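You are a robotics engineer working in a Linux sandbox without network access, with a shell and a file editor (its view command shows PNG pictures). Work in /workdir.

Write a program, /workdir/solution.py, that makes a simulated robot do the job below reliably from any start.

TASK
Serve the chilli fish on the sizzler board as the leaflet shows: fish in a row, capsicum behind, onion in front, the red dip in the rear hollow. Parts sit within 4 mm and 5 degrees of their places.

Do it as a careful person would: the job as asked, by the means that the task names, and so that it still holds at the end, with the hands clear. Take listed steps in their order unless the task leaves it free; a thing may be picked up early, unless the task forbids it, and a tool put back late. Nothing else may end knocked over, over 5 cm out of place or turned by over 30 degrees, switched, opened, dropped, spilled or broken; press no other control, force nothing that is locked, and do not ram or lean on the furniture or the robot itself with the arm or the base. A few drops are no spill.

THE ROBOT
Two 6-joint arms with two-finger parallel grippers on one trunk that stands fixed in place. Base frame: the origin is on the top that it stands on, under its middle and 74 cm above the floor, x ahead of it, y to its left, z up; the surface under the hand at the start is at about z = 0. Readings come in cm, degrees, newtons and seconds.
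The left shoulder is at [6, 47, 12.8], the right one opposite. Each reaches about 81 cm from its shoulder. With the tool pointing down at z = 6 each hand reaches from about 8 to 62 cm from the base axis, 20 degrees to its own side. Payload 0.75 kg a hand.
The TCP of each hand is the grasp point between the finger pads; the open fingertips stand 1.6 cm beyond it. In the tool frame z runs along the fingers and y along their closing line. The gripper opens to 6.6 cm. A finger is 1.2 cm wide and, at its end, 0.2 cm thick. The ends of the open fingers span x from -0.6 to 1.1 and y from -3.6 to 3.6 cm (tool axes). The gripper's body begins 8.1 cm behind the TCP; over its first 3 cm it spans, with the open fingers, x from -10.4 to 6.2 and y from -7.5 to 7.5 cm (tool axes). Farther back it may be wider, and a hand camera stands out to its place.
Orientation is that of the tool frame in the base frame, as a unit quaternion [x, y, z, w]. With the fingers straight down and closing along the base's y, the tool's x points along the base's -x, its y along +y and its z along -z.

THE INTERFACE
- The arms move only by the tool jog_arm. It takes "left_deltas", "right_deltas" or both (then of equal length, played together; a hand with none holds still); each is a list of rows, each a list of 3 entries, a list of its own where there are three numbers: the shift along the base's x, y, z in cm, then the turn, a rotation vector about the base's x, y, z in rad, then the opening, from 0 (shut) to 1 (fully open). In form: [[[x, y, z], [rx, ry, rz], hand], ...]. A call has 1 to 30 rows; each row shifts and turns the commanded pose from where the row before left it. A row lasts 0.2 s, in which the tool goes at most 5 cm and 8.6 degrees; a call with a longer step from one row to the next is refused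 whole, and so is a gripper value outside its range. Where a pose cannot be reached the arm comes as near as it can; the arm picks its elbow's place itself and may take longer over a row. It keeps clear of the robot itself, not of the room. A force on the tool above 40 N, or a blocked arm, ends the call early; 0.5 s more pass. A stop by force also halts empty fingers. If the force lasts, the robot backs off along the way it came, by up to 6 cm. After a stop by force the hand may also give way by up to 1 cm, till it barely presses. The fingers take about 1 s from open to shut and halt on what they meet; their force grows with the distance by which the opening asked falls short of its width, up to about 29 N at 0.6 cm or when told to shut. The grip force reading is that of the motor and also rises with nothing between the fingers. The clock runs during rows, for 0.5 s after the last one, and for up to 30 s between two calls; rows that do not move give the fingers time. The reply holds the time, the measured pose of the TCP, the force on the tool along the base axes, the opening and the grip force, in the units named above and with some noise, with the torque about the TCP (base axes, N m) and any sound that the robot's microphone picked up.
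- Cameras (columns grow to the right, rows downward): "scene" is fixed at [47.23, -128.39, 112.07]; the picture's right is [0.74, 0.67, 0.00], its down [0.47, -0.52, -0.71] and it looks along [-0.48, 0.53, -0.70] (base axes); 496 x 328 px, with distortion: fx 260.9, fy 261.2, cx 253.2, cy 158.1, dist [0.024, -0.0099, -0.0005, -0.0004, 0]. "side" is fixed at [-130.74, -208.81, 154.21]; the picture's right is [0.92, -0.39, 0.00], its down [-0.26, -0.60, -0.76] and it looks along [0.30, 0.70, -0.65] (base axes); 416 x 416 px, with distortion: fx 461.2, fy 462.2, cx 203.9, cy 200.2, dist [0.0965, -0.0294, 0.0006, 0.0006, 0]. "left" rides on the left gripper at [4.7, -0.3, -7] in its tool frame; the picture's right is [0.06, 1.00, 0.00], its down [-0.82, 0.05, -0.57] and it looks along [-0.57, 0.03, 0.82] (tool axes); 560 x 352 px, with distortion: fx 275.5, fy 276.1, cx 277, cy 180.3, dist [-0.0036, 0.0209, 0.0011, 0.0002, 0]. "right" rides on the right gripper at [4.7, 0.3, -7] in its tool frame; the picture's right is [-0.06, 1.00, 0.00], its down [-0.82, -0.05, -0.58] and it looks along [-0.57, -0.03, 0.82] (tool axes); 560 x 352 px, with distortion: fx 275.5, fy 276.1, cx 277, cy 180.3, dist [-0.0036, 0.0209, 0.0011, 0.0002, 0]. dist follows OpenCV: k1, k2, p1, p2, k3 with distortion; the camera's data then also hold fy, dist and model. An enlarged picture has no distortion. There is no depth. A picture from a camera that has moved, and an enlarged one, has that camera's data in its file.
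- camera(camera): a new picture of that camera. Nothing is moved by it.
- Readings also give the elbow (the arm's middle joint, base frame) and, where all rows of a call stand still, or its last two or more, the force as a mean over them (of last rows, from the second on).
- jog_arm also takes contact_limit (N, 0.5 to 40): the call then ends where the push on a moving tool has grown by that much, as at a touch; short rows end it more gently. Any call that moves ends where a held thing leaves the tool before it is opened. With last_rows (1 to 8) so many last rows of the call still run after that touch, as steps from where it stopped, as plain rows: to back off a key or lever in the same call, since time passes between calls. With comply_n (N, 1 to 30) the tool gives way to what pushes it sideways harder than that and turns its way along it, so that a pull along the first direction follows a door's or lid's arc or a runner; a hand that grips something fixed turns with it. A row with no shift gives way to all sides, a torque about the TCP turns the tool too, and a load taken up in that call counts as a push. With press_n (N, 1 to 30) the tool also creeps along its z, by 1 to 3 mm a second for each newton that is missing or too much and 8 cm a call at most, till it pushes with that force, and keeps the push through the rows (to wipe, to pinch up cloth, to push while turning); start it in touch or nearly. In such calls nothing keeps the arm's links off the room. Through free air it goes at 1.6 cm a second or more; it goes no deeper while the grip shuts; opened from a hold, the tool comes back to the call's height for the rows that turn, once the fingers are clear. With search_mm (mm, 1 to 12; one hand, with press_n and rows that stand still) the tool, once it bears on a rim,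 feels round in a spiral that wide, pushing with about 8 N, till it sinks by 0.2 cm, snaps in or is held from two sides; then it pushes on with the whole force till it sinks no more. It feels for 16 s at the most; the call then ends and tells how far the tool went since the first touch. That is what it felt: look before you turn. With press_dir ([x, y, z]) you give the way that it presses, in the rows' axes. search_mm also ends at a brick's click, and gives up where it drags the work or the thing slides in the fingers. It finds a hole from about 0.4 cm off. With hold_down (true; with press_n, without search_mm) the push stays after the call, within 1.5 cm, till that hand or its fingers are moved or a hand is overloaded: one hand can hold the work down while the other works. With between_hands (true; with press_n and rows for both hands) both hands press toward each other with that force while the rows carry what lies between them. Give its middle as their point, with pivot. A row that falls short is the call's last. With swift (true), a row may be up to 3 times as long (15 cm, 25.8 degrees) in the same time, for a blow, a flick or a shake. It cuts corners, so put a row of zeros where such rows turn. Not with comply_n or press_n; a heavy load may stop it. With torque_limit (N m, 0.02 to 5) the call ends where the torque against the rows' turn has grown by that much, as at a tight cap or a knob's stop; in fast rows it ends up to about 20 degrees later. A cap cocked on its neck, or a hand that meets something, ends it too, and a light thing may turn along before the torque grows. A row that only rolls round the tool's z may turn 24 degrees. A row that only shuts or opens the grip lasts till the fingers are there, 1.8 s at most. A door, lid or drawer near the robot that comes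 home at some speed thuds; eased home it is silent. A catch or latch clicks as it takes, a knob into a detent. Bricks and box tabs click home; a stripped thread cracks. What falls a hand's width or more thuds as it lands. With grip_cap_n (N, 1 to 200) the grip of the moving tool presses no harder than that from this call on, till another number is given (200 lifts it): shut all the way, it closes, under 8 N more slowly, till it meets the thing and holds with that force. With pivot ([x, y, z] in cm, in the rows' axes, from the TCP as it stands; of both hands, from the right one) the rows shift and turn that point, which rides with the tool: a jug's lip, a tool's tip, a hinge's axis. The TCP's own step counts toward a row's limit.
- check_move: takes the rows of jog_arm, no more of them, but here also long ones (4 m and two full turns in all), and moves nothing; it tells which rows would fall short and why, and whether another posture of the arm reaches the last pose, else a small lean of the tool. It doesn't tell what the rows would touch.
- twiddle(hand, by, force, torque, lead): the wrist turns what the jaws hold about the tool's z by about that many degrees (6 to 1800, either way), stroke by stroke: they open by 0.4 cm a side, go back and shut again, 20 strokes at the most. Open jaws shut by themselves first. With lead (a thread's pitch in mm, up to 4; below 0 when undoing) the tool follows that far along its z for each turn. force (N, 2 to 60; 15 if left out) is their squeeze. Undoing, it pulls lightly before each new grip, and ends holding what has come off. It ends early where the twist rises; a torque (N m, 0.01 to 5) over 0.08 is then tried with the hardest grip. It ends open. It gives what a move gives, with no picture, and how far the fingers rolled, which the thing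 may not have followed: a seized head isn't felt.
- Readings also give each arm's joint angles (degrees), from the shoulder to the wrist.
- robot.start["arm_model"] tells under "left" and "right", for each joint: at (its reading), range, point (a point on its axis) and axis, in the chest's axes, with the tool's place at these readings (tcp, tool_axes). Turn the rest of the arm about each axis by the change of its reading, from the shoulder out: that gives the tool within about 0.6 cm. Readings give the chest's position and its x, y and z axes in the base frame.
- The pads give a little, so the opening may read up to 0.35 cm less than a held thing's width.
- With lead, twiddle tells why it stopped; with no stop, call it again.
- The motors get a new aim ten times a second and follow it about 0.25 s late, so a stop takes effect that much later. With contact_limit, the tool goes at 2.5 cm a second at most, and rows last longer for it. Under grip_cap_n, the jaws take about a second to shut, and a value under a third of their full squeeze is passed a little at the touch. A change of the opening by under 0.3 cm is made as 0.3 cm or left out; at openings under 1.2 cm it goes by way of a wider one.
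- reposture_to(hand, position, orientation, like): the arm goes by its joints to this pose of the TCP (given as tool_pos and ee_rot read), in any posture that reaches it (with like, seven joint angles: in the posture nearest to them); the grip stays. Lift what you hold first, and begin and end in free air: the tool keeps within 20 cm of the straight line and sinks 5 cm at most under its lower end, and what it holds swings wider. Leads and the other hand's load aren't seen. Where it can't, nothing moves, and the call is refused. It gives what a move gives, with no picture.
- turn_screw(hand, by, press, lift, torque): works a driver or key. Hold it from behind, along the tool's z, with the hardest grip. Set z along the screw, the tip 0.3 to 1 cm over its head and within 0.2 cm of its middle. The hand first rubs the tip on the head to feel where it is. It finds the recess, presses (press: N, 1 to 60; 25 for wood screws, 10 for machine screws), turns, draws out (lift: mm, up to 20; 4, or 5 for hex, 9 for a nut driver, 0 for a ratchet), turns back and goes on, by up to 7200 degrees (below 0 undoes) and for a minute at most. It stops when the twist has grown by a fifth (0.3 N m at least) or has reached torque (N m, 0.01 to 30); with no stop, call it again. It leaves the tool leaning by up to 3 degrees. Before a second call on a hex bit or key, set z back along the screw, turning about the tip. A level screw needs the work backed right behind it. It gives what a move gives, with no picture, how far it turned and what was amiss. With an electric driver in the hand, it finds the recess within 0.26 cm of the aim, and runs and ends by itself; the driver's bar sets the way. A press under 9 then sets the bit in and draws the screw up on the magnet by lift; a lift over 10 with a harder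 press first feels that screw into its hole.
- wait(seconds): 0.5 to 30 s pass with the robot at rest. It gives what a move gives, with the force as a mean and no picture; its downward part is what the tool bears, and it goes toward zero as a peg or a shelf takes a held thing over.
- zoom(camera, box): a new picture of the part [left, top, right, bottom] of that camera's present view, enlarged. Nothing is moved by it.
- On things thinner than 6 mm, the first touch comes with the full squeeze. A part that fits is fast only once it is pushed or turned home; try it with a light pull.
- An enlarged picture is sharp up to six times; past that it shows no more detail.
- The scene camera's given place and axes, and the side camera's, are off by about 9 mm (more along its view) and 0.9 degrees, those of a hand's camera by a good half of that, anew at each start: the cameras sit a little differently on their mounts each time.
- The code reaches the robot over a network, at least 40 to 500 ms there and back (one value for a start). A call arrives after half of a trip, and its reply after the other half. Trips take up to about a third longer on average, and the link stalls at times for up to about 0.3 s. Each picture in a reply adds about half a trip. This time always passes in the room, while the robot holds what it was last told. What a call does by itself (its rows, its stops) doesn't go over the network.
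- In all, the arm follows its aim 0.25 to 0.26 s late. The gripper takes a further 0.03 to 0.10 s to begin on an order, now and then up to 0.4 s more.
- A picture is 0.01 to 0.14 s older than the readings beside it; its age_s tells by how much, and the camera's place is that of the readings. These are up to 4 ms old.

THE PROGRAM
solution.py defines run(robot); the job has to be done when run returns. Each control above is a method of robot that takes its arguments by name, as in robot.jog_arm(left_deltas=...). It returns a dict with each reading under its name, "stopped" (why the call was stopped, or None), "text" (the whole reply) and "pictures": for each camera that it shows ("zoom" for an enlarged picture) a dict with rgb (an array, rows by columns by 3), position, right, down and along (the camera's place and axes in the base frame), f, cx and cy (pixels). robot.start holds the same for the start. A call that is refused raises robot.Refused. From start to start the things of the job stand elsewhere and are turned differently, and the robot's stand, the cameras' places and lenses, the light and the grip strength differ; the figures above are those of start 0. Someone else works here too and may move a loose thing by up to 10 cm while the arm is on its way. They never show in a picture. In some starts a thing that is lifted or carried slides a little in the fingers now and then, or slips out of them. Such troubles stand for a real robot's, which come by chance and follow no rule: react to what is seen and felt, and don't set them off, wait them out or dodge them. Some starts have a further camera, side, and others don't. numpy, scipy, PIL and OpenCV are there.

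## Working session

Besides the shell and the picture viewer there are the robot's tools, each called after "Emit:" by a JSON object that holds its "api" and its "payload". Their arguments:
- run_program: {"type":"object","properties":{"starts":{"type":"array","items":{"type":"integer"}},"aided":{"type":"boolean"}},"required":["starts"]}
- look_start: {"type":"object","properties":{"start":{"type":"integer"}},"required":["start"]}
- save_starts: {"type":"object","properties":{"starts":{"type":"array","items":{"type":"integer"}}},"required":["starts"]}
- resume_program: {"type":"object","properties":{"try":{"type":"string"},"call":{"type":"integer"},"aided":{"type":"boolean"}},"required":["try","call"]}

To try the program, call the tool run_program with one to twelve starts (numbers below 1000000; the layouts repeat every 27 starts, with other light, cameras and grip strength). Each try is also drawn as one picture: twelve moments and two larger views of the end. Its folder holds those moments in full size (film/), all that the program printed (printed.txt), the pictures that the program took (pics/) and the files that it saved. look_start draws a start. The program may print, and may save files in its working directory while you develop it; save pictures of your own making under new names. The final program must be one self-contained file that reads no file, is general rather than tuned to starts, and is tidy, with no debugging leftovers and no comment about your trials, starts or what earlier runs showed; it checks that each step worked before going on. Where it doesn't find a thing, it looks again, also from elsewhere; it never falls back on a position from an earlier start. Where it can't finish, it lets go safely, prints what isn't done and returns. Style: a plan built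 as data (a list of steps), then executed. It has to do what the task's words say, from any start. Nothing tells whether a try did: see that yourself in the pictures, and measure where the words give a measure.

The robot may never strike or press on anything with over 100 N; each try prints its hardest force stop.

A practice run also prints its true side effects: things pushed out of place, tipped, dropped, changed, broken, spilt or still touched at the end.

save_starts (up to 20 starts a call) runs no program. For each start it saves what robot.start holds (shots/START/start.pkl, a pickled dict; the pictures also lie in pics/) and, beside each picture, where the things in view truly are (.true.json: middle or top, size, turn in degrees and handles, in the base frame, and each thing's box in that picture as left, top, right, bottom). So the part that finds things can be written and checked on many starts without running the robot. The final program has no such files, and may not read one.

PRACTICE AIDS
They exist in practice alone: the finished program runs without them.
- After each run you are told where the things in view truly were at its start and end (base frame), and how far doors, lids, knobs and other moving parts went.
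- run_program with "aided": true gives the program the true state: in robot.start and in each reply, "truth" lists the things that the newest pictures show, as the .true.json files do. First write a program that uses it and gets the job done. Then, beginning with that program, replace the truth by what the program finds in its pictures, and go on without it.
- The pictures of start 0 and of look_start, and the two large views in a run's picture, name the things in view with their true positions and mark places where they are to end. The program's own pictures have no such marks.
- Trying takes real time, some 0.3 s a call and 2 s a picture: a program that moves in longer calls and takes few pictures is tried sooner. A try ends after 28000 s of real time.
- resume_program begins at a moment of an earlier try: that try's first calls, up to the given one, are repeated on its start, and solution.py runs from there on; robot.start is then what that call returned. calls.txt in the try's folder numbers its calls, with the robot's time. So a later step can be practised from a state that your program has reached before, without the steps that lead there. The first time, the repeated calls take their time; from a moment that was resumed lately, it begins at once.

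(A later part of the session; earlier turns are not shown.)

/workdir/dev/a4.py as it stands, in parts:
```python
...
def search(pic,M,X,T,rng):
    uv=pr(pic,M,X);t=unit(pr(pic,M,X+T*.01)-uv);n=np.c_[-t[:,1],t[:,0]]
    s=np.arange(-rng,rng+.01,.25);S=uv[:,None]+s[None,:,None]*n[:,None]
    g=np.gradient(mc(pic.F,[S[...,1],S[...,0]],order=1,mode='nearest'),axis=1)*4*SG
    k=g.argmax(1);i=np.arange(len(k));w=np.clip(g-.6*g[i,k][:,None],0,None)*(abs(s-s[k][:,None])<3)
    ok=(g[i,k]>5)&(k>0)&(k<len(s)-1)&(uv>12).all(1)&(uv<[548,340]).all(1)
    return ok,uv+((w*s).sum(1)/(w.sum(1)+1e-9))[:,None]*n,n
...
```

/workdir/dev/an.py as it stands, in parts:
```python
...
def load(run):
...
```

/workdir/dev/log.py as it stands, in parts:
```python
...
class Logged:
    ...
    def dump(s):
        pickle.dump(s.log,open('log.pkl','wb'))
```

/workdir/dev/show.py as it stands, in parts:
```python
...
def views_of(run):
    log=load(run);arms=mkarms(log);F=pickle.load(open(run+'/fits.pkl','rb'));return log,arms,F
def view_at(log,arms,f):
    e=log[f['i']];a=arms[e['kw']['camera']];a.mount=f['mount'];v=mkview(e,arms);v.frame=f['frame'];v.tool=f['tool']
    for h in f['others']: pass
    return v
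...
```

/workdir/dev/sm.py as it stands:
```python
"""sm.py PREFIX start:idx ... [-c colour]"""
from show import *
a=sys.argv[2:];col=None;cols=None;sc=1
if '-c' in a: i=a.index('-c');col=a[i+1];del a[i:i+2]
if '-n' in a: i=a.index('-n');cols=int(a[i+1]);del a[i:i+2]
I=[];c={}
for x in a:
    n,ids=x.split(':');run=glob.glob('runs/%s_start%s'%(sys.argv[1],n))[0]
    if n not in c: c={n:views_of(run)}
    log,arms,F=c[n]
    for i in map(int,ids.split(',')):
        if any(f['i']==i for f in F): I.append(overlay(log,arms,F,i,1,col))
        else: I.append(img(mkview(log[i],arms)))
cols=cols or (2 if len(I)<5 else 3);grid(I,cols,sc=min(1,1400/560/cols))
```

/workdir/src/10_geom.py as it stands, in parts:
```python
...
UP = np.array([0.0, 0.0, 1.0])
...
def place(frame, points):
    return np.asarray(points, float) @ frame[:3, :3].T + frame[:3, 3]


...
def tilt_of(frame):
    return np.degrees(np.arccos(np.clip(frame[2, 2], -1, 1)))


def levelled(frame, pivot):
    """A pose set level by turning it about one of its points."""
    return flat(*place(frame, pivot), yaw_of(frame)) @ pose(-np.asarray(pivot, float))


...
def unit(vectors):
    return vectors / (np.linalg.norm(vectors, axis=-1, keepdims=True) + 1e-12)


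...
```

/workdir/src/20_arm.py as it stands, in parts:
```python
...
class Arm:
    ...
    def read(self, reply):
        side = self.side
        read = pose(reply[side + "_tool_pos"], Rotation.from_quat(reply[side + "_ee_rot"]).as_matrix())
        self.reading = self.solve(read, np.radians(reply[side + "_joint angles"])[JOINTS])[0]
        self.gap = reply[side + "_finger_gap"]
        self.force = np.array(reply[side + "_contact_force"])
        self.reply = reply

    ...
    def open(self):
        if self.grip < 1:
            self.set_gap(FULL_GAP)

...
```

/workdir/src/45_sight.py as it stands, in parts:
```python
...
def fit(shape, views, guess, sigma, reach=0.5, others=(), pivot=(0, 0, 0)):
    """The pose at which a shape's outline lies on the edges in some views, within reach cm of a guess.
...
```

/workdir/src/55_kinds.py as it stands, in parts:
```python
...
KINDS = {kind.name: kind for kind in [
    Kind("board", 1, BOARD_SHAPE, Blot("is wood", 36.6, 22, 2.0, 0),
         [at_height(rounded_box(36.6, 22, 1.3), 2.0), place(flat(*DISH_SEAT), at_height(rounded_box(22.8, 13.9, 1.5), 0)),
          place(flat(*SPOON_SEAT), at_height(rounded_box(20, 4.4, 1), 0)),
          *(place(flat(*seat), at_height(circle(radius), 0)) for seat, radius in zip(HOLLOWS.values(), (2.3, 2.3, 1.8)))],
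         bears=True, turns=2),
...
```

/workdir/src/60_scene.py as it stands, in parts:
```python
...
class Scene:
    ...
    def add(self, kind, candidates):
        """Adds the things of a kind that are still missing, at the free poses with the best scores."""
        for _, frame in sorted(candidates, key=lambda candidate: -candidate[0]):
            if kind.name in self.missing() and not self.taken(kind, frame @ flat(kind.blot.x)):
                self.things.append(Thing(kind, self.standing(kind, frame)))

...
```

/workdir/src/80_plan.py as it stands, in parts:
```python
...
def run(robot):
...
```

```bash
cd /workdir && cat > dev/t1.py <<'EOF'
"""free-tilt fits of dips in logged views"""
from show import *
import multiprocessing as mp
def one(run):
    out=[]
    try: log,arms,F=views_of(run)
    except Exception as e: return out
    seen=set()
    for f in F:
        if 'dip' not in f['kind'] or f['trace'] is not None or f['found'][1]<.5 or tilt_of(f['guess'])>1: continue
        fr=f['found'][0]
        if not 1.0<fr[2,3]<2.3 or (f['i'],f['kind']) in seen: continue
        seen.add((f['i'],f['kind']))
        v=view_at(log,arms,f);k=KINDS[f['kind']]
        ob=np.degrees(np.arccos(unit(v.eye-place(fr,k.middle))[2]));d=np.linalg.norm(v.eye-place(fr,k.middle))
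        g=levelled(fr,k.middle)
        r=fit(k.shape,[v],g,(.4,.4,.3,.15,.15,.001),.4,(),k.middle)
        T=[t for t in log[f['i']]['out'].get('truth') or [] if f['kind'] in t['name']]
        toward=unit((v.eye-place(fr,k.middle))*[1,1,0]);z=r.frame[:3,2]
        out.append((run[5:],f['i'],f['kind'],ob,d,r.count,f['found'][1],r.share,tilt_of(r.frame),np.degrees(z@toward),np.degrees(z@np.cross(UP,toward)),T[0]['tilt'] if T else -1,fr[2,3]))
    return out
if __name__=='__main__':
    runs=sorted(glob.glob('runs/02[2347]_*'))
    with mp.Pool(2) as p: R=sum(p.map(one,runs),[])
    pickle.dump(R,open('dev/tilt.pkl','wb'))
    for k in('chilli dip','soy dip'):
        for lo,hi in((0,12),(12,22),(22,30),(30,40),(40,50),(50,70)):
            for c0,c1 in((0,42),(42,99)):
                S=np.array([r[8:11]+r[7:8] for r in R if r[2]==k and lo<=r[3]<hi and c0<=r[5]<c1 and r[11]<2])
                if len(S): print(k,lo,hi,'count',c0,'n',len(S),'tilt 50/90/max',np.percentile(S[:,0],[50,90,100]),'along',S[:,1].mean().round(1),S[:,1].std().round(1),'across',S[:,2].mean().round(1),S[:,2].std().round(1),'share',np.percentile(S[:,3],[5,50]))
    for r in R:
        if r[11]>=2 or('1081' in r[0] and r[1]>600 and 'ch' in r[2]): print([round(x,2) if isinstance(x,float) else x for x in map(lambda x:float(x) if isinstance(x,np.floating) else x,r)])
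EOF
time python3 dev/t1.py
```

```text
chilli dip 0 12 count 42 n 143 tilt 50/90/max [ 2.262  6.158 11.877] along -1.9 2.3 across -0.3 2.2 share [0.947 0.987]
chilli dip 12 22 count 42 n 29 tilt 50/90/max [ 2.739  8.235 11.717] along 0.3 3.6 across -1.1 2.4 share [0.949 0.979]
chilli dip 22 30 count 0 n 52 tilt 50/90/max [1.095 2.163 6.051] along -0.9 0.6 across 0.2 1.4 share [0.813 0.903]
chilli dip 22 30 count 42 n 62 tilt 50/90/max [ 1.78   3.427 14.786] along 0.0 3.7 across -0.6 2.1 share [0.895 0.947]
chilli dip 30 40 count 0 n 4 tilt 50/90/max [1.034 1.415 1.535] along -0.9 0.5 across -0.0 0.2 share [0.844 0.864]
soy dip 0 12 count 42 n 180 tilt 50/90/max [1.932 3.52  6.047] along -1.2 1.2 across -0.0 1.5 share [0.942 0.984]
soy dip 12 22 count 42 n 7 tilt 50/90/max [3.289 3.921 3.962] along -2.6 1.4 across -0.1 0.6 share [0.962 0.976]
soy dip 22 30 count 0 n 45 tilt 50/90/max [3.622 5.708 6.979] along 2.6 1.5 across -0.3 2.7 share [0.732 0.834]
soy dip 22 30 count 42 n 37 tilt 50/90/max [3.532 4.736 5.745] along 0.3 3.4 across 0.3 1.2 share [0.809 0.88 ]
soy dip 30 40 count 0 n 4 tilt 50/90/max [2.403 4.14  4.733] along 2.2 1.1 across -0.8 1.5 share [0.586 0.804]
soy dip 30 40 count 42 n 3 tilt 50/90/max [3.38  4.281 4.506] along 3.5 0.5 across -0.7 0.6 share [0.826 0.852]
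['022_start60', 586, 'chilli dip', 1.88, 13.63, np.int64(51), 0.96, 0.99, 7.1, -6.64, -2.48, 7, 1.33]
['022_start67', 652, 'soy dip', 2.07, 13.29, np.int64(51), 0.98, 0.99, 3.44, -3.39, -0.55, 7, 1.41]
['022_start67', 713, 'soy dip', 27.71, 15.06, np.int64(40), 0.67, 0.87, 6.33, 5.31, -3.42, 7, 1.62]
['022_start67', 776, 'soy dip', 30.46, 14.64, np.int64(52), 0.64, 0.78, 6.42, -0.85, 6.35, 7, 1.41]
['027_start1081', 606, 'chilli dip', 2.34, 13.66, np.int64(51), 0.98, 0.99, 4.57, -4.45, -1.02, -1, 1.34]
['027_start1081', 689, 'chilli dip', 29.21, 15.41, np.int64(31), 0.75, 0.89, 5.64, -1.41, -5.46, -1, 1.41]
['027_start1081', 691, 'chilli dip', 29.11, 15.53, np.int64(32), 0.63, 0.88, 6.05, -1.9, -5.74, -1, 1.34]
['027_start1081', 693, 'chilli dip', 0.17, 13.74, np.int64(51), 0.99, 0.99, 0.17, -0.09, -0.14, -1, 1.38]
real	0m14.421s
user	0m21.772s
sys	0m1.631s
```

```bash
cd /workdir && cat > dev/t2.py <<'EOF'
import glob,re,sys
for f in sorted(glob.glob('runs/02[2347]_*/notes.txt')):
    L=open(f).read().split('\n')
    for i,l in enumerate(L):
        m=re.match(r'CHECK (soy dip|chilli dip|lime) ([1-9]) ([\d.]+) \S+ t=\d+ ?(.*)',l)
        if not m or float(m[3])>2 or m[1] not in sys.argv[1]: continue
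        j=max(k for k in range(i) if L[k].startswith('LEG'));B=L[j:i]
        s=[k for k,x in enumerate(B) if x.startswith('  set')]
        if not s: continue
        lift=min(k for k,x in enumerate(B) if 'feel' in x)
        al=[re.match(r'\s+align board (\S+) (\d+) (\S+) \[\s*(\S+)\s+(\S+)',x) for x in B[lift:s[0]]];al=[a for a in al if a]
        st=re.findall(r'-?[\d.]+',B[s[0]])
        print(f[5:-10].ljust(14),m[1][:2],B[0].split()[1][0],re.search(r'lean (\S+)',B[0])[1].rjust(3),'err',m[3],m[4].ljust(22),' '.join('%s/%2s/%s(%5s %5s)'%a.groups() for a in al),'set',*st[:3],'F',st[8])
EOF
python3 dev/t2.py "soy dip chilli dip"
```

```text
022_start57    so l  20 err 0.08 (0.0 0.2 0.0|0|0)      0.98/64/0.08(   0. -0.25) 0.98/63/0.08(-0.06 -0.11) 0.98/63/0.08(-0.05 -0.12) set -0.03 -0.03 0.01 F 0.2
022_start57    ch l  29 err 0.07 (0.0 0.2 0.0|0|0)      0.98/37/0.08( 0.68 -0.09) 0.97/21/0.07(-0.03  0.06) 0.97/24/0.07(   0. -0.05) set -0.03 0.14 -0.1 F 4.3
022_start60    so r   0 err 0.05 (-0.0 -0.0 0.0|0|0)    0.89/28/0.06( 0.09  0.09) 0.91/25/0.07(-0.01  0.01) 0.85/20/0.08( 0.01   -0.) set -0.1 -0.01 -0.35 F 6.2
022_start60    ch r   0 err 0.11 (0.1 0.1 -0.2|0|7)     0.93/71/0.03( 0.21 -0.29) 0.93/70/0.03( 0.13 -0.21) 0.96/44/0.03( 0.05 -0.29) set 0.03 -0.14 -0.2 F 4.5
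022_start67    so r   0 err 0.09 (-0.2 0.1 -0.3|0|7)    0.54/11/0.30( 0.17  0.02) 0.50/12/0.30( 0.14  0.01) 0.23/ 5/0.19(-0.03  -0.2) set -0.09 0.22 -0.18 F 6.9
022_start67    ch r   0 err 0.07 (-0.1 0.2 0.0|0|0)     0.95/46/0.07(  0.2 -0.16) 0.95/45/0.17( 0.07 -0.04) 0.98/40/0.14( 0.08 -0.06) set 0.01 0.05 -0.05 F 0.8
022_start74    so l  29 err 0.15 (-0.1 0.0 0.0|0|0)     0.99/62/0.08(-0.01 -0.19) 0.99/62/0.08(-0.03 -0.15) 0.98/63/0.08(-0.01  0.02) set -0.01 -0.08 -0.01 F 0.9
022_start74    ch r   0 err 0.16 (0.1 0.0 0.0|0|0)      0.95/74/0.03( 0.17 -0.23) 0.97/69/0.03(  0.1 -0.23) 0.99/41/0.03( 0.05 -0.24) set -0.09 0.04 -0.1 F 0.9
023_start54    so l  10 err 0.15 (-0.0 0.2 0.0|0|0)     0.98/44/0.18( 0.29  0.03) 0.98/45/0.18(-0.02  0.01) 0.99/43/0.18( 0.01  0.01) set -0.1 0. -0.12 F 4.7
023_start54    ch l  20 err 0.13 (-0.0 0.2 0.0|0|0)     0.99/48/0.06( 0.44  0.11) 0.98/47/0.05(-0.03  0.03) 0.97/37/0.06( 0.01  0.01) set 0.02 0.02 -0.04 F -0.1
023_start55    so l  29 err 0.18 (0.0 0.2 0.0|0|0)      0.98/61/0.08( 0.12  0.18) 0.98/56/0.08(-0.02  0.01) 0.92/56/0.09( 0.03 -0.02) set -0.13 0.11 -0.22 F 3.5
023_start55    ch r   0 err 0.17 (0.1 -0.1 0.0|0|0)     0.95/68/0.03( 0.11 -0.21) 0.96/69/0.03( 0.04 -0.18) 0.96/42/0.03( 0.03 -0.18) set 0.1 0.02 -0.08 F 0.7
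023_start56    so l  20 err 0.09 (-0.1 -0.3 0.0|0|0)    1.02/27/0.15(-0.07 -0.06) 0.99/26/0.15( 0.01  0.02) 1.03/24/0.16(-0.01 -0.02) set -0.11 -0.19 -0.15 F 3.7
023_start56    ch l  29 err 0.15 (0.2 -0.3 0.0|0|0)     1.01/31/0.07(  0.2 -0.02) 0.97/26/0.07(-0.02  0.03) 0.98/29/0.07(  -0.  0.02) set 0. -0.06 -0.12 F 2.6
023_start58    so l  29 err 0.12 (0.0 0.2 0.0|0|0)      0.94/26/0.08( 0.16 -0.17) 1.00/27/0.08(  -0. -0.04) 1.00/25/0.14( 0.02  0.02) set 0.01 -0.1 -0.04 F 4.7
023_start58    ch r   0 err 0.18 (0.1 -0.0 0.0|0|0)     0.98/64/0.22( 0.01 -0.17) 0.99/61/0.22( 0.01  0.02) 0.99/66/0.16(-0.05 -0.01) set 0.05 -0.04 -0.32 F 5.5
023_start62    so r   0 err 0.12 (0.0 -0.0 0.0|0|0)     0.88/27/0.30(-0.07  0.01) 0.89/26/0.30( 0.06   -0.) 0.70/24/0.30( 0.03   -0.) set 0.07 0.03 -0.07 F 0.6
023_start62    ch r   0 err 0.18 (0.1 0.2 0.0|0|0)      0.93/52/0.03( 0.21 -0.28) 0.94/52/0.03(  0.2 -0.21) 0.96/39/0.03( 0.16 -0.18) set -0.07 -0.04 -0.03 F 0.
023_start63    so l  29 err 0.08 (0.2 0.2 0.0|0|0)      0.86/28/0.07(-0.05 -0.13) 0.80/24/0.08( 0.08  0.04) 0.82/23/0.08(-0.03 -0.04) set -0.03 -0.08 0.04 F 0.8
023_start64    so l  10 err 0.13 (0.1 0.0 0.0|0|0)      0.98/46/0.17( 0.24 -0.34) 0.99/41/0.17(-0.03 -0.01) 0.99/36/0.17( 0.02  0.02) set -0.13 -0.09 -0.08 F 4.6
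023_start64    ch l  20 err 0.15 (0.0 0.3 0.0|0|0)      0.98/35/0.07(  0.4 -0.19) 0.97/31/0.06(  -0.   -0.) 0.97/32/0.06( 0.01   -0.) set -0.04 0.06 -0.4 F 0.
023_start68    so l  20 err 0.14 (-0.0 -0.2 0.0|0|0)    0.98/65/0.07(-0.06 -0.25) 0.99/64/0.07(-0.04 -0.17) 0.99/64/0.08(-0.04 -0.17) set 0.02 -0.05 -0.01 F 0.3
023_start68    ch l  29 err 0.16 (0.2 -0.2 0.0|0|0)     0.98/33/0.07( 0.18 -0.07) 1.02/25/0.07(-0.02  0.03) 0.98/31/0.07(-0.01  0.01) set -0.01 -0.01 -0.07 F 5.2
023_start75    so l  29 err 0.21 (-0.2 0.2 0.0|0|0)     0.96/26/0.08( 0.08   0.1) 0.96/28/0.08(-0.03 -0.02) 0.99/30/0.07( 0.01  0.01) set -0.14 -0.05 -0.09 F 0.
023_start75    ch r  10 err 0.04 (-0.1 0.2 0.0|0|0)     0.92/98/0.03(-0.02 -0.15) 0.91/101/0.03(  -0.    0.) 0.88/55/0.06(-0.05  0.01) set 0.03 -0.04 -0.17 F 3.9
023_start76    so l  20 err 0.15 (-0.1 -0.2 0.0|0|0)    0.99/25/0.15(-0.02  0.03) 0.99/24/0.16( 0.02 -0.01) 1.00/20/0.16(-0.03    0.) set -0.16 -0.08 -0.09 F 2.5
023_start76    ch l  29 err 0.15 (0.2 0.1 0.0|0|0)      0.98/29/0.07( 0.11  0.08) 0.98/29/0.08(   0. -0.01) 0.98/29/0.08(   0.  0.04) set -0.04 0.07 -0.27 F 0.7
023_start79    so l   0 err 0.14 (0.1 -0.0 0.0|0|0)     0.98/41/0.19(-0.02 -0.08) 0.98/40/0.19(-0.01 -0.01) 0.99/39/0.20(  -0.  0.01) set -0.16 0.04 -0.38 F 4.9
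023_start79    ch l  10 err 0.12 (0.0 0.1 0.0|0|0)      0.95/54/0.05(-0.04 -0.06) 0.97/55/0.05(-0.01    0.) 0.97/48/0.06(  -0.  0.01) set -0.06 -0.02 -0.1 F 1.
023_start80    so l  10 err 0.06 (0.0 0.1 0.0|0|0)      0.95/58/0.08(-0.04 -0.25) 0.95/62/0.08(-0.03 -0.18) 0.94/38/0.09(-0.05 -0.13) set -0.01 0.01 -0.11 F 0.3
023_start80    ch l  20 err 0.14 (0.1 0.2 0.0|0|0)      0.98/38/0.06( 0.26  0.05) 1.02/34/0.05(  -0. -0.02) 0.97/37/0.06(  -0.  0.01) set -0.04 0.09 -0.2 F -0.1
024_start100   so l  29 err 0.09 (0.1 -0.1 0.0|0|0)     0.89/18/0.09( 0.09 -0.02) 0.89/18/0.15( 0.01  0.01) 0.80/18/0.15(  -0. -0.01) set -0.01 -0.02 0.03 F 5.1
024_start100   ch r   0 err 0.14 (0.1 0.1 0.0|0|0)      0.95/67/0.17( 0.08 -0.12) 0.92/70/0.16(-0.01  0.02) 0.95/68/0.16(   0. -0.01) set -0.03 -0.04 -0.09 F 3.2
024_start101   so l  29 err 0.11 (0.1 0.0 0.0|0|0)      0.98/52/0.08(-0.07 -0.19) 0.98/50/0.08( 0.02 -0.13) 0.99/50/0.12(-0.02 -0.01) set -0.11 0.01 -0.08 F 4.1
024_start101   ch r   0 err 0.15 (-0.1 0.1 0.0|0|0)     0.98/24/0.12(  0.2  0.02) 0.95/23/0.11(   0. -0.02) 0.64/13/0.14( 0.05 -0.01) set -0.06 -0.02 -0.1 F 5.
024_start104   so l  29 err 0.16 (0.1 0.2 0.0|0|0)      0.70/17/0.30(  -0. -0.02) 0.78/16/0.14( 0.15  0.01) 0.75/15/0.15(   0.  0.01) set 0.02 0.09 -0.15 F 0.8
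024_start104   ch r   0 err 0.11 (0.1 0.0 0.0|0|0)      0.98/25/0.11( 0.07 -0.03) 0.97/24/0.11( 0.03 -0.02) 0.60/12/0.14(   0.   -0.) set 0.11 0.05 -0.17 F 5.6
024_start83    so l  20 err 0.13 (0.1 -0.3 0.0|0|0)     0.99/23/0.16(-0.15  0.06) 0.99/23/0.16( 0.01  0.03) 0.99/21/0.16(-0.01 -0.04) set -0.13 0.02 -0.16 F 6.
024_start83    ch l  29 err 0.06 (-0.0 -0.1 0.0|0|0)    0.97/34/0.08( 0.07  0.11) 0.97/28/0.07(-0.01  0.01) 0.98/31/0.08( 0.01    0.) set -0.1 -0.13 -0.16 F 1.3
024_start84    so l  20 err 0.16 (0.2 0.1 0.0|0|0)      0.98/64/0.08( 0.09 -0.17) 0.98/64/0.08( 0.08 -0.07) 0.94/64/0.09( 0.04 -0.05) set -0.03 0.08 -0.11 F 6.5
024_start84    ch l  29 err 0.09 (0.1 0.1 0.0|0|0)      0.98/35/0.08( 0.32 -0.11) 0.97/28/0.07(-0.01   -0.) 0.98/28/0.07( 0.01  0.04) set -0.32 0.18 -0.24 F 8.8
024_start86    so l  20 err 0.15 (-0.1 0.3 0.0|0|0)     0.98/67/0.08( 0.07 -0.17) 0.98/65/0.08( 0.05 -0.15) 0.97/62/0.09( 0.01   -0.) set -0.05 -0.01 -0.04 F 0.1
024_start86    ch l  29 err 0.15 (-0.1 0.2 0.0|0|0)     0.98/35/0.07( 0.17  0.15) 0.98/29/0.07(-0.02  0.02) 0.98/32/0.08( 0.01 -0.01) set -0.04 0.02 -0.08 F 3.2
024_start87    so r   0 err 0.16 (-0.1 0.1 0.0|0|0)     0.69/14/0.08( 0.09   0.1) 0.64/15/0.09( 0.02 -0.03) 0.40/ 9/0.13(-0.01    0.) set -0. -0.06 -0.12 F 1.1
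024_start87    ch r   0 err 0.16 (0.3 -0.0 0.0|0|0)     0.95/61/0.03( 0.24 -0.32) 0.96/61/0.03( 0.19 -0.23) 0.98/34/0.04( 0.11 -0.24) set 0.01 -0. -0.04 F 0.7
024_start90    so l  29 err 0.17 (-0.0 0.3 0.0|0|0)     0.99/22/0.14( 0.11 -0.03) 0.98/23/0.14(-0.01 -0.02) 0.97/21/0.15( 0.02  0.02) set -0.05 -0.04 -0.18 F -0.4
024_start90    ch r   0 err 0.14 (0.2 0.2 0.0|0|0)      0.90/76/0.05( 0.02 -0.05) 0.88/77/0.04(-0.02 -0.01) 0.94/73/0.04( 0.04 -0.01) set 0.05 0.11 -0.13 F 0.8
024_start92    so l  20 err 0.10 (0.1 0.1 0.0|0|0)      0.95/61/0.08(  0.2 -0.23) 0.98/60/0.08( 0.19 -0.14) 0.89/52/0.16( 0.14 -0.15) set -0.08 -0.01 0.02 F 4.7
024_start92    ch l  29 err 0.03 (0.1 -0.0 0.0|0|0)     0.63/12/0.08( 0.58 -0.06) 0.20/ 4/0.07(-0.01  0.01) 0.81/17/0.08(-0.02 -0.03) set 0.12 -0.01 -0.14 F 4.7
024_start93    so l  20 err 0.18 (0.1 -0.2 0.0|0|0)     0.98/67/0.07( 0.18  -0.1) 0.98/66/0.07( 0.08 -0.05) 0.94/65/0.09( 0.01  0.02) set -0.02 0.05 -0.13 F 1.
024_start93    ch l  29 err 0.10 (0.1 -0.1 0.0|0|0)     0.98/32/0.07(  0.2  0.13) 0.98/29/0.07( 0.01 -0.01) 0.98/35/0.07(  -0. -0.03) set -0. -0. 0. F 1.2
024_start96    so l  10 err 0.10 (0.0 0.0 0.0|0|0)      0.98/70/0.08(-0.01 -0.14) 0.96/70/0.08(-0.06  -0.1) 0.93/68/0.08( 0.03  0.01) set 0.07 -0.07 -0.14 F 1.
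024_start96    ch l  20 err 0.17 (-0.1 0.0 0.0|0|0)     0.96/47/0.06( 0.13  0.19) 0.97/46/0.06(   0.  0.02) 0.96/42/0.06(  -0. -0.02) set 0.05 -0.01 -0.12 F 4.6
024_start98    so l  20 err 0.14 (-0.1 0.0 0.0|0|0)     0.98/64/0.08( 0.05 -0.23) 0.98/64/0.08( 0.03 -0.19) 0.97/64/0.08( 0.01  -0.2) set 0.03 -0.06 -0.07 F -0.9
024_start98    ch l  29 err 0.15 (-0.1 0.2 0.0|0|0)     0.98/33/0.07( 0.03  0.03) 0.98/29/0.07(-0.01  0.01) 0.98/29/0.07(  -0.   -0.) set -0.01 -0.12 -0.12 F 1.8
027_start1080  so l  10 err 0.06                        0.95/40/0.17( 0.17  0.01) 0.95/42/0.17( 0.02  0.01) 0.95/40/0.18(-0.03    0.) set 0.16 0. -0.12 F 0.6
027_start1080  ch l  20 err 0.17                        0.97/45/0.06( 0.24  0.09) 0.97/44/0.06(-0.04 -0.02) 0.96/42/0.06( 0.03  0.02) set -0.08 -0. -0.14 F -0.1
027_start1081  so l  29 err 0.14                        0.98/49/0.09( 0.18  0.02) 0.98/47/0.09(-0.03 -0.02) 0.97/51/0.10(-0.01 -0.03) set 0.1 0.03 -0.03 F 4.5
027_start1081  ch r   0 err 0.11                        0.99/54/0.05( 0.14  0.07) 0.97/46/0.06(   0. -0.01) 0.98/44/0.07(-0.03  0.01) set 0.03 -0.14 -0.05 F 4.5
027_start1084  so l  29 err 0.13                        0.94/24/0.08( 0.07 -0.06) 0.95/22/0.14(   0. -0.05) 1.00/22/0.14(  -0.  0.03) set 0.06 -0.1 -0. F 1.7
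027_start1084  ch r   0 err 0.17                        0.93/93/0.03( 0.19 -0.12) 0.93/94/0.03( 0.01  0.02) 0.94/91/0.03(-0.01 -0.01) set 0.17 0.01 0.02 F 4.5
027_start1087  so r   0 err 0.11                        0.91/22/0.30(-0.11    0.) 0.92/23/0.10( 0.01  0.03) 0.80/16/0.09(-0.01 -0.02) set 0.02 0.02 -0.03 F 1.1
027_start1087  ch r   0 err 0.08                        0.44/ 9/0.30(-0.05    0.) 0.39/ 8/0.30(-0.06    0.) 0.43/ 9/0.13(-0.07 -0.06) set 0.06 -0.11 -0.1 F 0.2
027_start1088  so r   0 err 0.11                        0.69/15/0.30(-0.08    0.) 0.69/15/0.30( 0.02   -0.) 0.55/13/0.30( 0.03   -0.) set 0.04 0.1 0.17 F -0.5
027_start1088  ch r   0 err 1.32                        0.92/19/0.11( 0.21 -0.06) 0.91/19/0.11( 0.01 -0.01) 0.82/19/0.14(-0.05 -0.87) set 0.05 -0.2 -0.42 F 6.1
027_start1088  ch r   0 err 0.54                         set 0.08 -0.13 -0.43 F 8.4
027_start1088  ch r   0 err 1.22                        0.38/ 8/0.30(-0.19  0.01) 0.38/ 8/0.30(-0.16  0.01) 0.62/14/0.13(-0.23 -0.66) set 0.06 0.01 -0.02 F 0.4
027_start1088  ch r   0 err 0.37                         set 0.1 -0.18 -0.17 F 3.8
027_start1088  ch r   0 err 0.24                        0.34/ 8/0.30(-0.03    0.) 0.34/ 9/0.30(-0.04    0.) 0.38/10/0.15(-0.03   0.1) set -0.05 -0.1 -0.23 F 4.2
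027_start1088  ch r   0 err 1.16                        0.77/18/0.13(-0.31 -0.67) 0.64/14/0.13(-0.04 -0.35) 0.54/11/0.14(-0.03 -0.03) set 0.04 0.01 -0.06 F 0.5
027_start1088  ch r   0 err 0.01                        0.98/22/0.11( 0.25 -0.08) 0.92/20/0.11(-0.03  0.03) 0.55/11/0.14( 0.06 -0.04) set -0.02 0.06 -0.11 F 5.6
027_start1089  so l  29 err 0.06                        0.99/36/0.07(  -0. -0.05) 0.97/36/0.07( 0.02  0.03) 1.00/32/0.08(-0.02 -0.01) set -0.01 -0.02 0.06 F 2.5
027_start1089  ch r   0 err 0.09                        0.94/81/0.04( 0.06 -0.08) 0.97/90/0.03( 0.03  0.02) 0.96/93/0.03(-0.03 -0.05) set 0.05 0.04 -0.14 F 0.7
027_start1090  so l  10 err 0.06                        0.96/49/0.16( 0.15 -0.17) 0.98/49/0.16(-0.01  0.03) 0.98/31/0.18(-0.01   -0.) set 0. -0.02 -0.05 F 3.7
027_start1090  ch l  20 err 0.15                        0.99/42/0.06( 0.17 -0.02) 0.97/41/0.06(-0.02   -0.) 0.97/42/0.06(   0. -0.01) set 0.16 -0. -0.21 F 0.5
027_start1093  so r   0 err 0.22                        0.95/24/0.30( 0.01    0.) 0.96/24/0.30(  -0.   -0.) 0.91/21/0.10( 0.01 -0.05) set 0.05 0.03 -0.18 F 0.6
027_start1093  ch r   0 err 0.13                        0.81/17/0.13( 0.05 -0.09) 0.74/15/0.15(-0.03 -0.02) 0.47/10/0.14( 0.04 -0.16) set 0.04 0.02 -0.17 F 0.4
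027_start1094  so l  20 err 0.07                        0.98/69/0.08(-0.07 -0.11) 0.98/69/0.08(-0.07 -0.01) 0.97/69/0.09( 0.01    0.) set 0.03 -0.06 0.02 F 0.8
027_start1094  ch l  29 err 0.12                        0.98/43/0.07( 0.27  0.16) 0.98/43/0.06( 0.01  0.02) 0.97/42/0.07(-0.03   -0.) set -0.05 0.1 -0.17 F 3.5
027_start1096  so l  29 err 0.19                        0.97/57/0.08( 0.05  -0.1) 0.98/57/0.08( 0.02  -0.1) 0.98/51/0.09(   0.  0.01) set 0. 0.01 -0.14 F 3.8
027_start1096  ch r   0 err 0.11                        0.96/46/0.17( 0.16  0.04) 0.94/46/0.17( 0.15  0.05) 0.99/40/0.14( 0.12 -0.05) set -0.06 0.09 -0.03 F 0.4
027_start1098  so l  20 err 0.10                        0.98/64/0.08(-0.03 -0.23) 0.98/63/0.08(-0.05 -0.15) 0.98/64/0.08(-0.07 -0.14) set 0.08 0.05 0.06 F -0.5
027_start1098  ch l  29 err 0.15                        0.98/30/0.07( 0.29  0.05) 0.97/22/0.07(-0.03   -0.) 0.98/27/0.07( 0.03   -0.) set -0.01 -0.04 -0.1 F 4.4
027_start1100  so l  29 err 0.11                        0.98/49/0.08( 0.02  0.17) 0.98/59/0.08(  -0. -0.11) 0.98/60/0.09(-0.02 -0.01) set -0.02 0.09 0.02 F 3.8
027_start1100  ch r   0 err 0.15                        0.97/21/0.11(-0.01 -0.05) 0.94/20/0.11( 0.04  0.04) 0.55/12/0.14(  -0. -0.01) set 0.03 -0.02 -0.01 F 6.2
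```

```bash
cd /workdir && python3 - <<'EOF'
import pickle,numpy as np
np.set_printoptions(precision=2,suppress=True)
F=pickle.load(open('runs/027_start1088/fits.pkl','rb'))
print([ (f['i']) for f in F if f['kind']=='chilli dip' and f['trace'] is not None])
EOF
sed -n 545,600p runs/027_start1088/notes.txt | cut -c1-150
```

```text
[633, 636, 639, 642, 664, 667, 669, 672, 692, 695, 697, 700, 718, 721, 723, 726, 778, 780, 782, 784, 803, 806, 808, 811, 834, 836, 838, 841, 1048, 1050, 1052, 1054, 1078, 1081, 1083, 1085, 1104, 1106, 1108, 1111]
   align dish 0.00 0 0.30 [0. 0. 0. 0. 0. 0.]
   align board 0.69 27 0.15 [ 0.07  0.18 -0.03  0.2  -0.   -0.16]
   home chilli dip 0.54 51 0.02 [ 36.25 -15.67   1.65] -47.0 
  at Room(opening=0.7, keep=0.35, cost=0.0) [ 0.03  0.04  0.02  0.01  0.   -0.  ] [ 0.5 -0.3  1.4]
  shut 5.21 5.60 8.50
   feel 0.83 28 0.03 [-0.17  0.05  0.18 -1.54 -0.84  0.  ] tilt 1.7 gap 5.21 
   feel 0.86 28 0.03 [-0.13  0.1   0.17 -1.17  0.29  0.  ] tilt 1.7 gap 5.21 
  put [ 0.08  0.07 -1.67  0.38  0.05 -0.28] 0.00
   feel 0.86 28 0.03 [-0.14  0.09  0.17 -1.22  0.14  0.  ] tilt 1.3 gap 5.21 
  put [-0.05 -0.04 -1.73  0.03  0.15 -0.04] 0.00
   feel 0.90 30 0.03 [-0.14  0.    0.22 -0.97  0.28  0.  ] tilt 1.2 gap 5.21 
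  put [ 0.07  0.05 -0.9  -0.12 -0.26  0.2 ] 0.00
  set [ 0.08 -0.13 -0.43 -0.3   0.05 -0.06] [-1.   1.   8.4] drop 0.00
   align dish 0.00 0 0.30 [0. 0. 0. 0. 0. 0.]
   align board 0.85 55 0.07 [-0.01 -0.17  0.01  0.16  0.38  0.51]
   measure chilli dip 0.93 51 0.01 [ 36.27 -17.35   1.74] -62.0 
CHECK chilli dip 3 0.54 30.0 t=1393 
LEG right [0.  0.  3.3] 5.60 tip 2.20 lean 0 cost 5.0 [ 36.27 -17.34] -> [ 36.27 -16.8    1.4 ] -62 tilt 0
   align dish 0.00 0 0.30 [0. 0. 0. 0. 0. 0.]
   align board 0.78 42 0.09 [-0.02  0.18 -0.03  0.03 -0.17 -0.34]
   home chilli dip 0.91 51 0.03 [ 36.32 -17.66   1.75] -62.0 
   align dish 0.00 0 0.30 [0. 0. 0. 0. 0. 0.]
   align board 0.70 19 0.12 [ 0.03  0.28 -0.04  0.07 -0.07 -0.07]
   home chilli dip 0.91 51 0.02 [ 36.29 -17.57   1.96] -62.0 
   align dish 0.00 0 0.30 [0. 0. 0. 0. 0. 0.]
   align board 0.47 11 0.13 [ 0.04  0.21 -0.03 -0.01 -0.06  0.06]
   home chilli dip 0.91 52 0.02 [ 36.28 -17.38   2.07] -62.0 
  at Room(opening=0.7, keep=0.35, cost=0.0) [ 0.06 -0.06 -0.08 -0.01  0.01 -0.  ] [ 0.6  0.7 -1.3]
  shut 5.49 5.60 8.60
   feel 0.90 51 0.02 [ 0.05  0.02  0.11  0.43  1.21 -0.  ] tilt 1.6 gap 5.49 
   feel 0.90 51 0.02 [ 0.05  0.02  0.11  0.32  1.2  -0.  ] tilt 1.6 gap 5.49 
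  put [-0.01 -0.   -1.86 -0.08  0.06 -0.06] 0.00
   feel 0.90 51 0.02 [ 0.05  0.03  0.12  0.43  1.29 -0.  ] tilt 1.9 gap 5.49 
  put [ 0.03  0.03 -1.75  0.3  -0.21 -0.06] 0.00
   feel 0.90 51 0.02 [ 0.03  0.01  0.08 -0.05  0.9  -0.  ] tilt 1.3 gap 5.49 
  put [ 0.11  0.02 -0.75  0.14  0.11  0.06] 0.00
  set [-0.11 -0.08 -0.02 -0.33  0.06  0.22] [-0.4  0.5  4.2] drop 0.00
   align dish 0.00 0 0.30 [0. 0. 0. 0. 0. 0.]
   align board 0.86 58 0.07 [-0.23  0.2  -0.03  0.24  0.38  0.48]
   measure chilli dip 0.96 51 0.01 [ 36.59 -16.96   1.45] -62.0 
   align dish 0.10 11 0.30 [-0.17 -0.28 -0.02 -0.1  -0.01  0.22]
   align board 0.83 39 0.07 [-0.08 -0.17  0.    0.06  0.04 -0.26]
   measure chilli dip 0.93 51 0.01 [ 36.58 -16.92   1.46] -62.0 
   align dish 0.29 35 0.17 [ 0.26 -0.27 -0.    0.1  -0.11 -0.35]
TROUBLE chilli dip the dish is not where it was
keep board [0.82]
keep tray [0.9  0.84]
keep dish [0.66]
find dish 0.52 [33.2  1.6] 0.66
keep chilli dip [0.45]
find chilli dip 0.79 [ 36.4 -18.4] 0.45
keep soy dip [0.78]
keep capsicum [0.89 0.97]
keep onion [0.85 0.91]
keep fish [0.95 0.8  0.9  0.92 0.7 ]
keep lime [0.73]
```

```bash
cd /workdir && python3 dev/sm.py 027 1088:636,642,726,1050,1054,1111 -n 2 2>&1 | tail -3; sed -n 495,545p runs/027_start1088/notes.txt | cut -c1-150
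```

```text
   align board 0.61 13 0.12 [ 0.01 -0.09  0.01 -0.03 -0.03 -0.04]
  put [-0.06  0.03 -0.89  0.27 -0.04  0.07] 0.00
  set [-0.07  0.09 -0.46  0.23  0.18 -0.23] [ 2.1 -7.2 -0.2] drop 0.00
   align dish 0.99 25 0.10 [-0.06  0.04 -0.02 -0.09  0.15  0.02]
   align board 0.96 42 0.30 [ 0.01 -0.   -0.    0.01 -0.    0.03]
   measure chilli dip 0.97 51 0.01 [ 22.   -11.94   1.9 ] -122.0 
   align dish 0.46 10 0.10 [ 0.17  0.4   0.05  0.15 -0.13  0.11]
   align board 0.99 52 0.08 [ 0.01  0.19  0.1  -0.07 -0.37  0.26]
   measure chilli dip 0.98 51 0.01 [ 22.08 -11.76   2.03] -122.0 
CHECK chilli dip 1 15.06 -30.0 t=1308 
LEG right [0.  0.  3.3] 5.60 tip 2.20 lean 0 cost 5.0 [ 22.07 -11.78] -> [ 36.27 -16.8    1.4 ] -62 tilt 0
   align dish 0.56 12 0.09 [ 0.11  0.12  0.01  0.04 -0.01 -0.08]
   align board 0.97 55 0.13 [-0.09 -0.08  0.01 -0.07  0.14 -0.15]
   home chilli dip 0.95 51 0.03 [ 22.07 -11.88   1.96] -62.0 
   align dish 0.36 8 0.12 [ 0.11  0.25  0.03  0.1  -0.07  0.07]
   align board 0.97 35 0.17 [ 0.01  0.07 -0.02  0.05 -0.38 -0.24]
   home chilli dip 0.89 51 0.02 [ 22.1  -11.82   2.02] -62.0 
   align dish 0.36 8 0.12 [ 0.05  0.27  0.02  0.09 -0.06  0.13]
   align board 0.88 32 0.18 [0.01 0.01 0.   0.02 0.14 0.22]
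   home chilli dip 0.87 51 0.02 [ 22.09 -11.75   2.03] -62.0 
  at Room(opening=0.7, keep=0.35, cost=0.0) [ 0.02  0.08 -0.06  0.    0.    0.  ] [0.5 0.8 0.7]
  shut 5.38 5.60 8.40
   feel 0.89 47 0.02 [-0.12  0.1   0.19 -0.59  0.58  0.  ] tilt 0.9 gap 5.35 
   feel 0.93 45 0.02 [-0.08  0.1   0.14 -0.52  0.88  0.  ] tilt 1.1 gap 5.35 
   align dish 0.00 0 0.30 [0. 0. 0. 0. 0. 0.]
   align board 0.92 19 0.11 [ 0.21 -0.06  0.03 -0.06 -0.05  0.06]
  put [ 0.26  0.08 -3.96 -0.06 -0.02  0.43] 0.00
   feel 0.95 46 0.02 [-0.09  0.09  0.14 -0.57  0.79  0.  ] tilt 1.4 gap 5.35 
   align dish 0.00 0 0.30 [0. 0. 0. 0. 0. 0.]
   align board 0.91 19 0.11 [ 0.01 -0.01  0.   -0.07 -0.05  0.07]
  put [-0.01 -0.02 -3.97  0.02 -0.2  -0.09] 0.00
   feel 0.94 48 0.02 [-0.08 -0.01 -0.03 -0.96  0.04  0.  ] tilt 0.9 gap 5.35 
   align dish 0.00 0 0.30 [0. 0. 0. 0. 0. 0.]
   align board 0.82 19 0.14 [-0.05 -0.87  0.18 -0.08  0.49  0.41]
  put [ 0.02 -0.71 -0.36 -0.2   0.6   0.69] 0.00
  set [ 0.05 -0.2  -0.42 -0.24 -0.1  -0.15] [-0.6  0.7  6.1] drop 0.00
   align dish 0.00 0 0.30 [0. 0. 0. 0. 0. 0.]
   align board 0.80 54 0.08 [-0.05 -0.77  0.06  0.04  0.53  0.74]
   measure chilli dip 0.84 51 0.01 [ 36.31 -15.47   1.41] -62.0 
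   align dish 0.06 5 0.28 [-0.01  0.37  0.04  0.13  0.02 -0.04]
   align board 0.81 37 0.08 [-0.04 -0.14  0.01  0.13  0.04 -0.45]
   measure chilli dip 0.86 51 0.01 [ 36.28 -15.5    1.43] -62.0 
CHECK chilli dip 2 1.32 30.0 t=1353 
LEG right [0.  0.  3.3] 5.60 tip 2.20 lean 0 cost 5.0 [ 36.3  -15.49] -> [ 36.27 -16.8    1.4 ] -62 tilt 0
   align dish 0.00 0 0.30 [0. 0. 0. 0. 0. 0.]
   align board 0.85 52 0.11 [ 0.05  0.13 -0.02  0.37  0.37 -0.04]
   home chilli dip 0.79 51 0.03 [ 36.31 -15.57   1.55] -47.0 
   align dish 0.00 0 0.30 [0. 0. 0. 0. 0. 0.]
   align board 0.80 32 0.13 [ 0.07  0.21 -0.03  0.2   0.04 -0.11]
   home chilli dip 0.59 51 0.02 [ 36.26 -15.67   1.63] -47.0 
   align dish 0.00 0 0.30 [0. 0. 0. 0. 0. 0.]
```

View /workdir/pics/m.png

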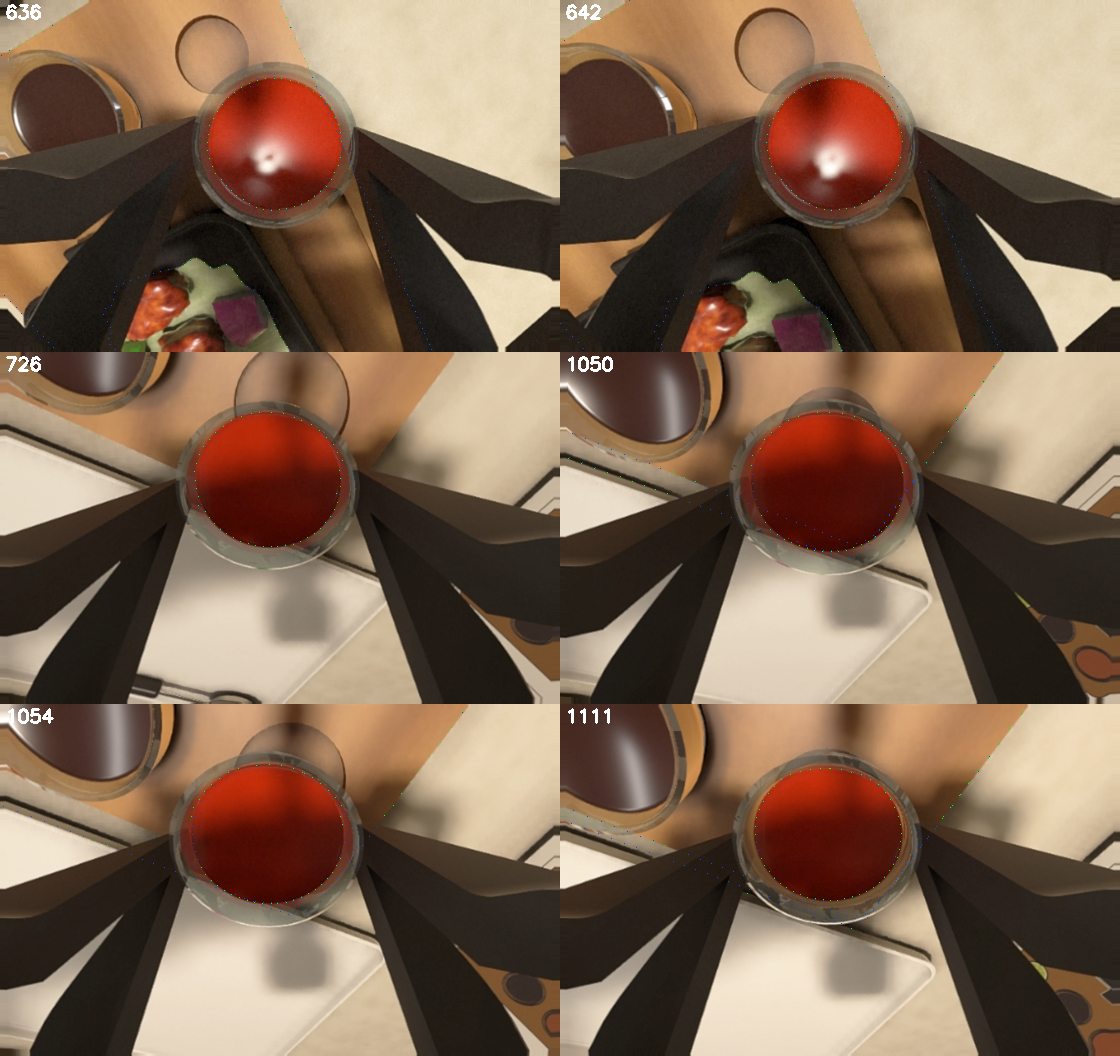

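```bash
cd /workdir && python3 - <<'EOF'
import pickle,numpy as np
np.set_printoptions(precision=2,suppress=True)
F=pickle.load(open('runs/027_start1088/fits.pkl','rb'))
print([(f['i'],round(f['found'][1],2)) for f in F if f['kind']=='board' and 660<f['i']<700])
EOF
python3 dev/sm.py 027 1088:669,672,678,680 -n 2; cp pics/m.png pics/m1.png; python3 dev/sm.py 027 1088:669,672,678,680 -n 2 -c wood; python3 -c "
import cv2,numpy as np
cv2.imwrite('pics/m.png',np.vstack([cv2.imread('pics/m1.png'),cv2.imread('pics/m.png')]))"
```

```text
[(667, np.float64(0.92)), (669, np.float64(0.91)), (672, np.float64(0.5)), (672, np.float64(0.5)), (672, np.float64(0.82)), (679, np.float64(0.8)), (681, np.float64(0.81)), (683, np.float64(0.85)), (686, np.float64(0.8)), (688, np.float64(0.69)), (688, np.float64(0.69)), (688, np.float64(0.69))]Traceback (most recent call last):
  File "/workdir/dev/sm.py", line 13, in <module>
    else: I.append(img(mkview(log[i],arms)))
                       ~~~~~~^^^^^^^^^^^^^
  File "/workdir/dev/lib.py", line 9, in mkview
    h=h or e['kw']['camera'];a=arms[h];a.read(e.get('state',e['out']));P=e['out']['pictures'];v=View(rgb(P.get('zoom') or P[h]),a);v.file=(P.get('zoom') or P[h])['file'];v.tag=e['tag'];return v
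           ~~~~~~~^^^^^^^^^^
KeyError: 'camera'
Traceback (most recent call last):
  File "/workdir/dev/sm.py", line 13, in <module>
    else: I.append(img(mkview(log[i],arms)))
                       ~~~~~~^^^^^^^^^^^^^
  File "/workdir/dev/lib.py", line 9, in mkview
    h=h or e['kw']['camera'];a=arms[h];a.read(e.get('state',e['out']));P=e['out']['pictures'];v=View(rgb(P.get('zoom') or P[h]),a);v.file=(P.get('zoom') or P[h])['file'];v.tag=e['tag'];return v
           ~~~~~~~^^^^^^^^^^
KeyError: 'camera'
```

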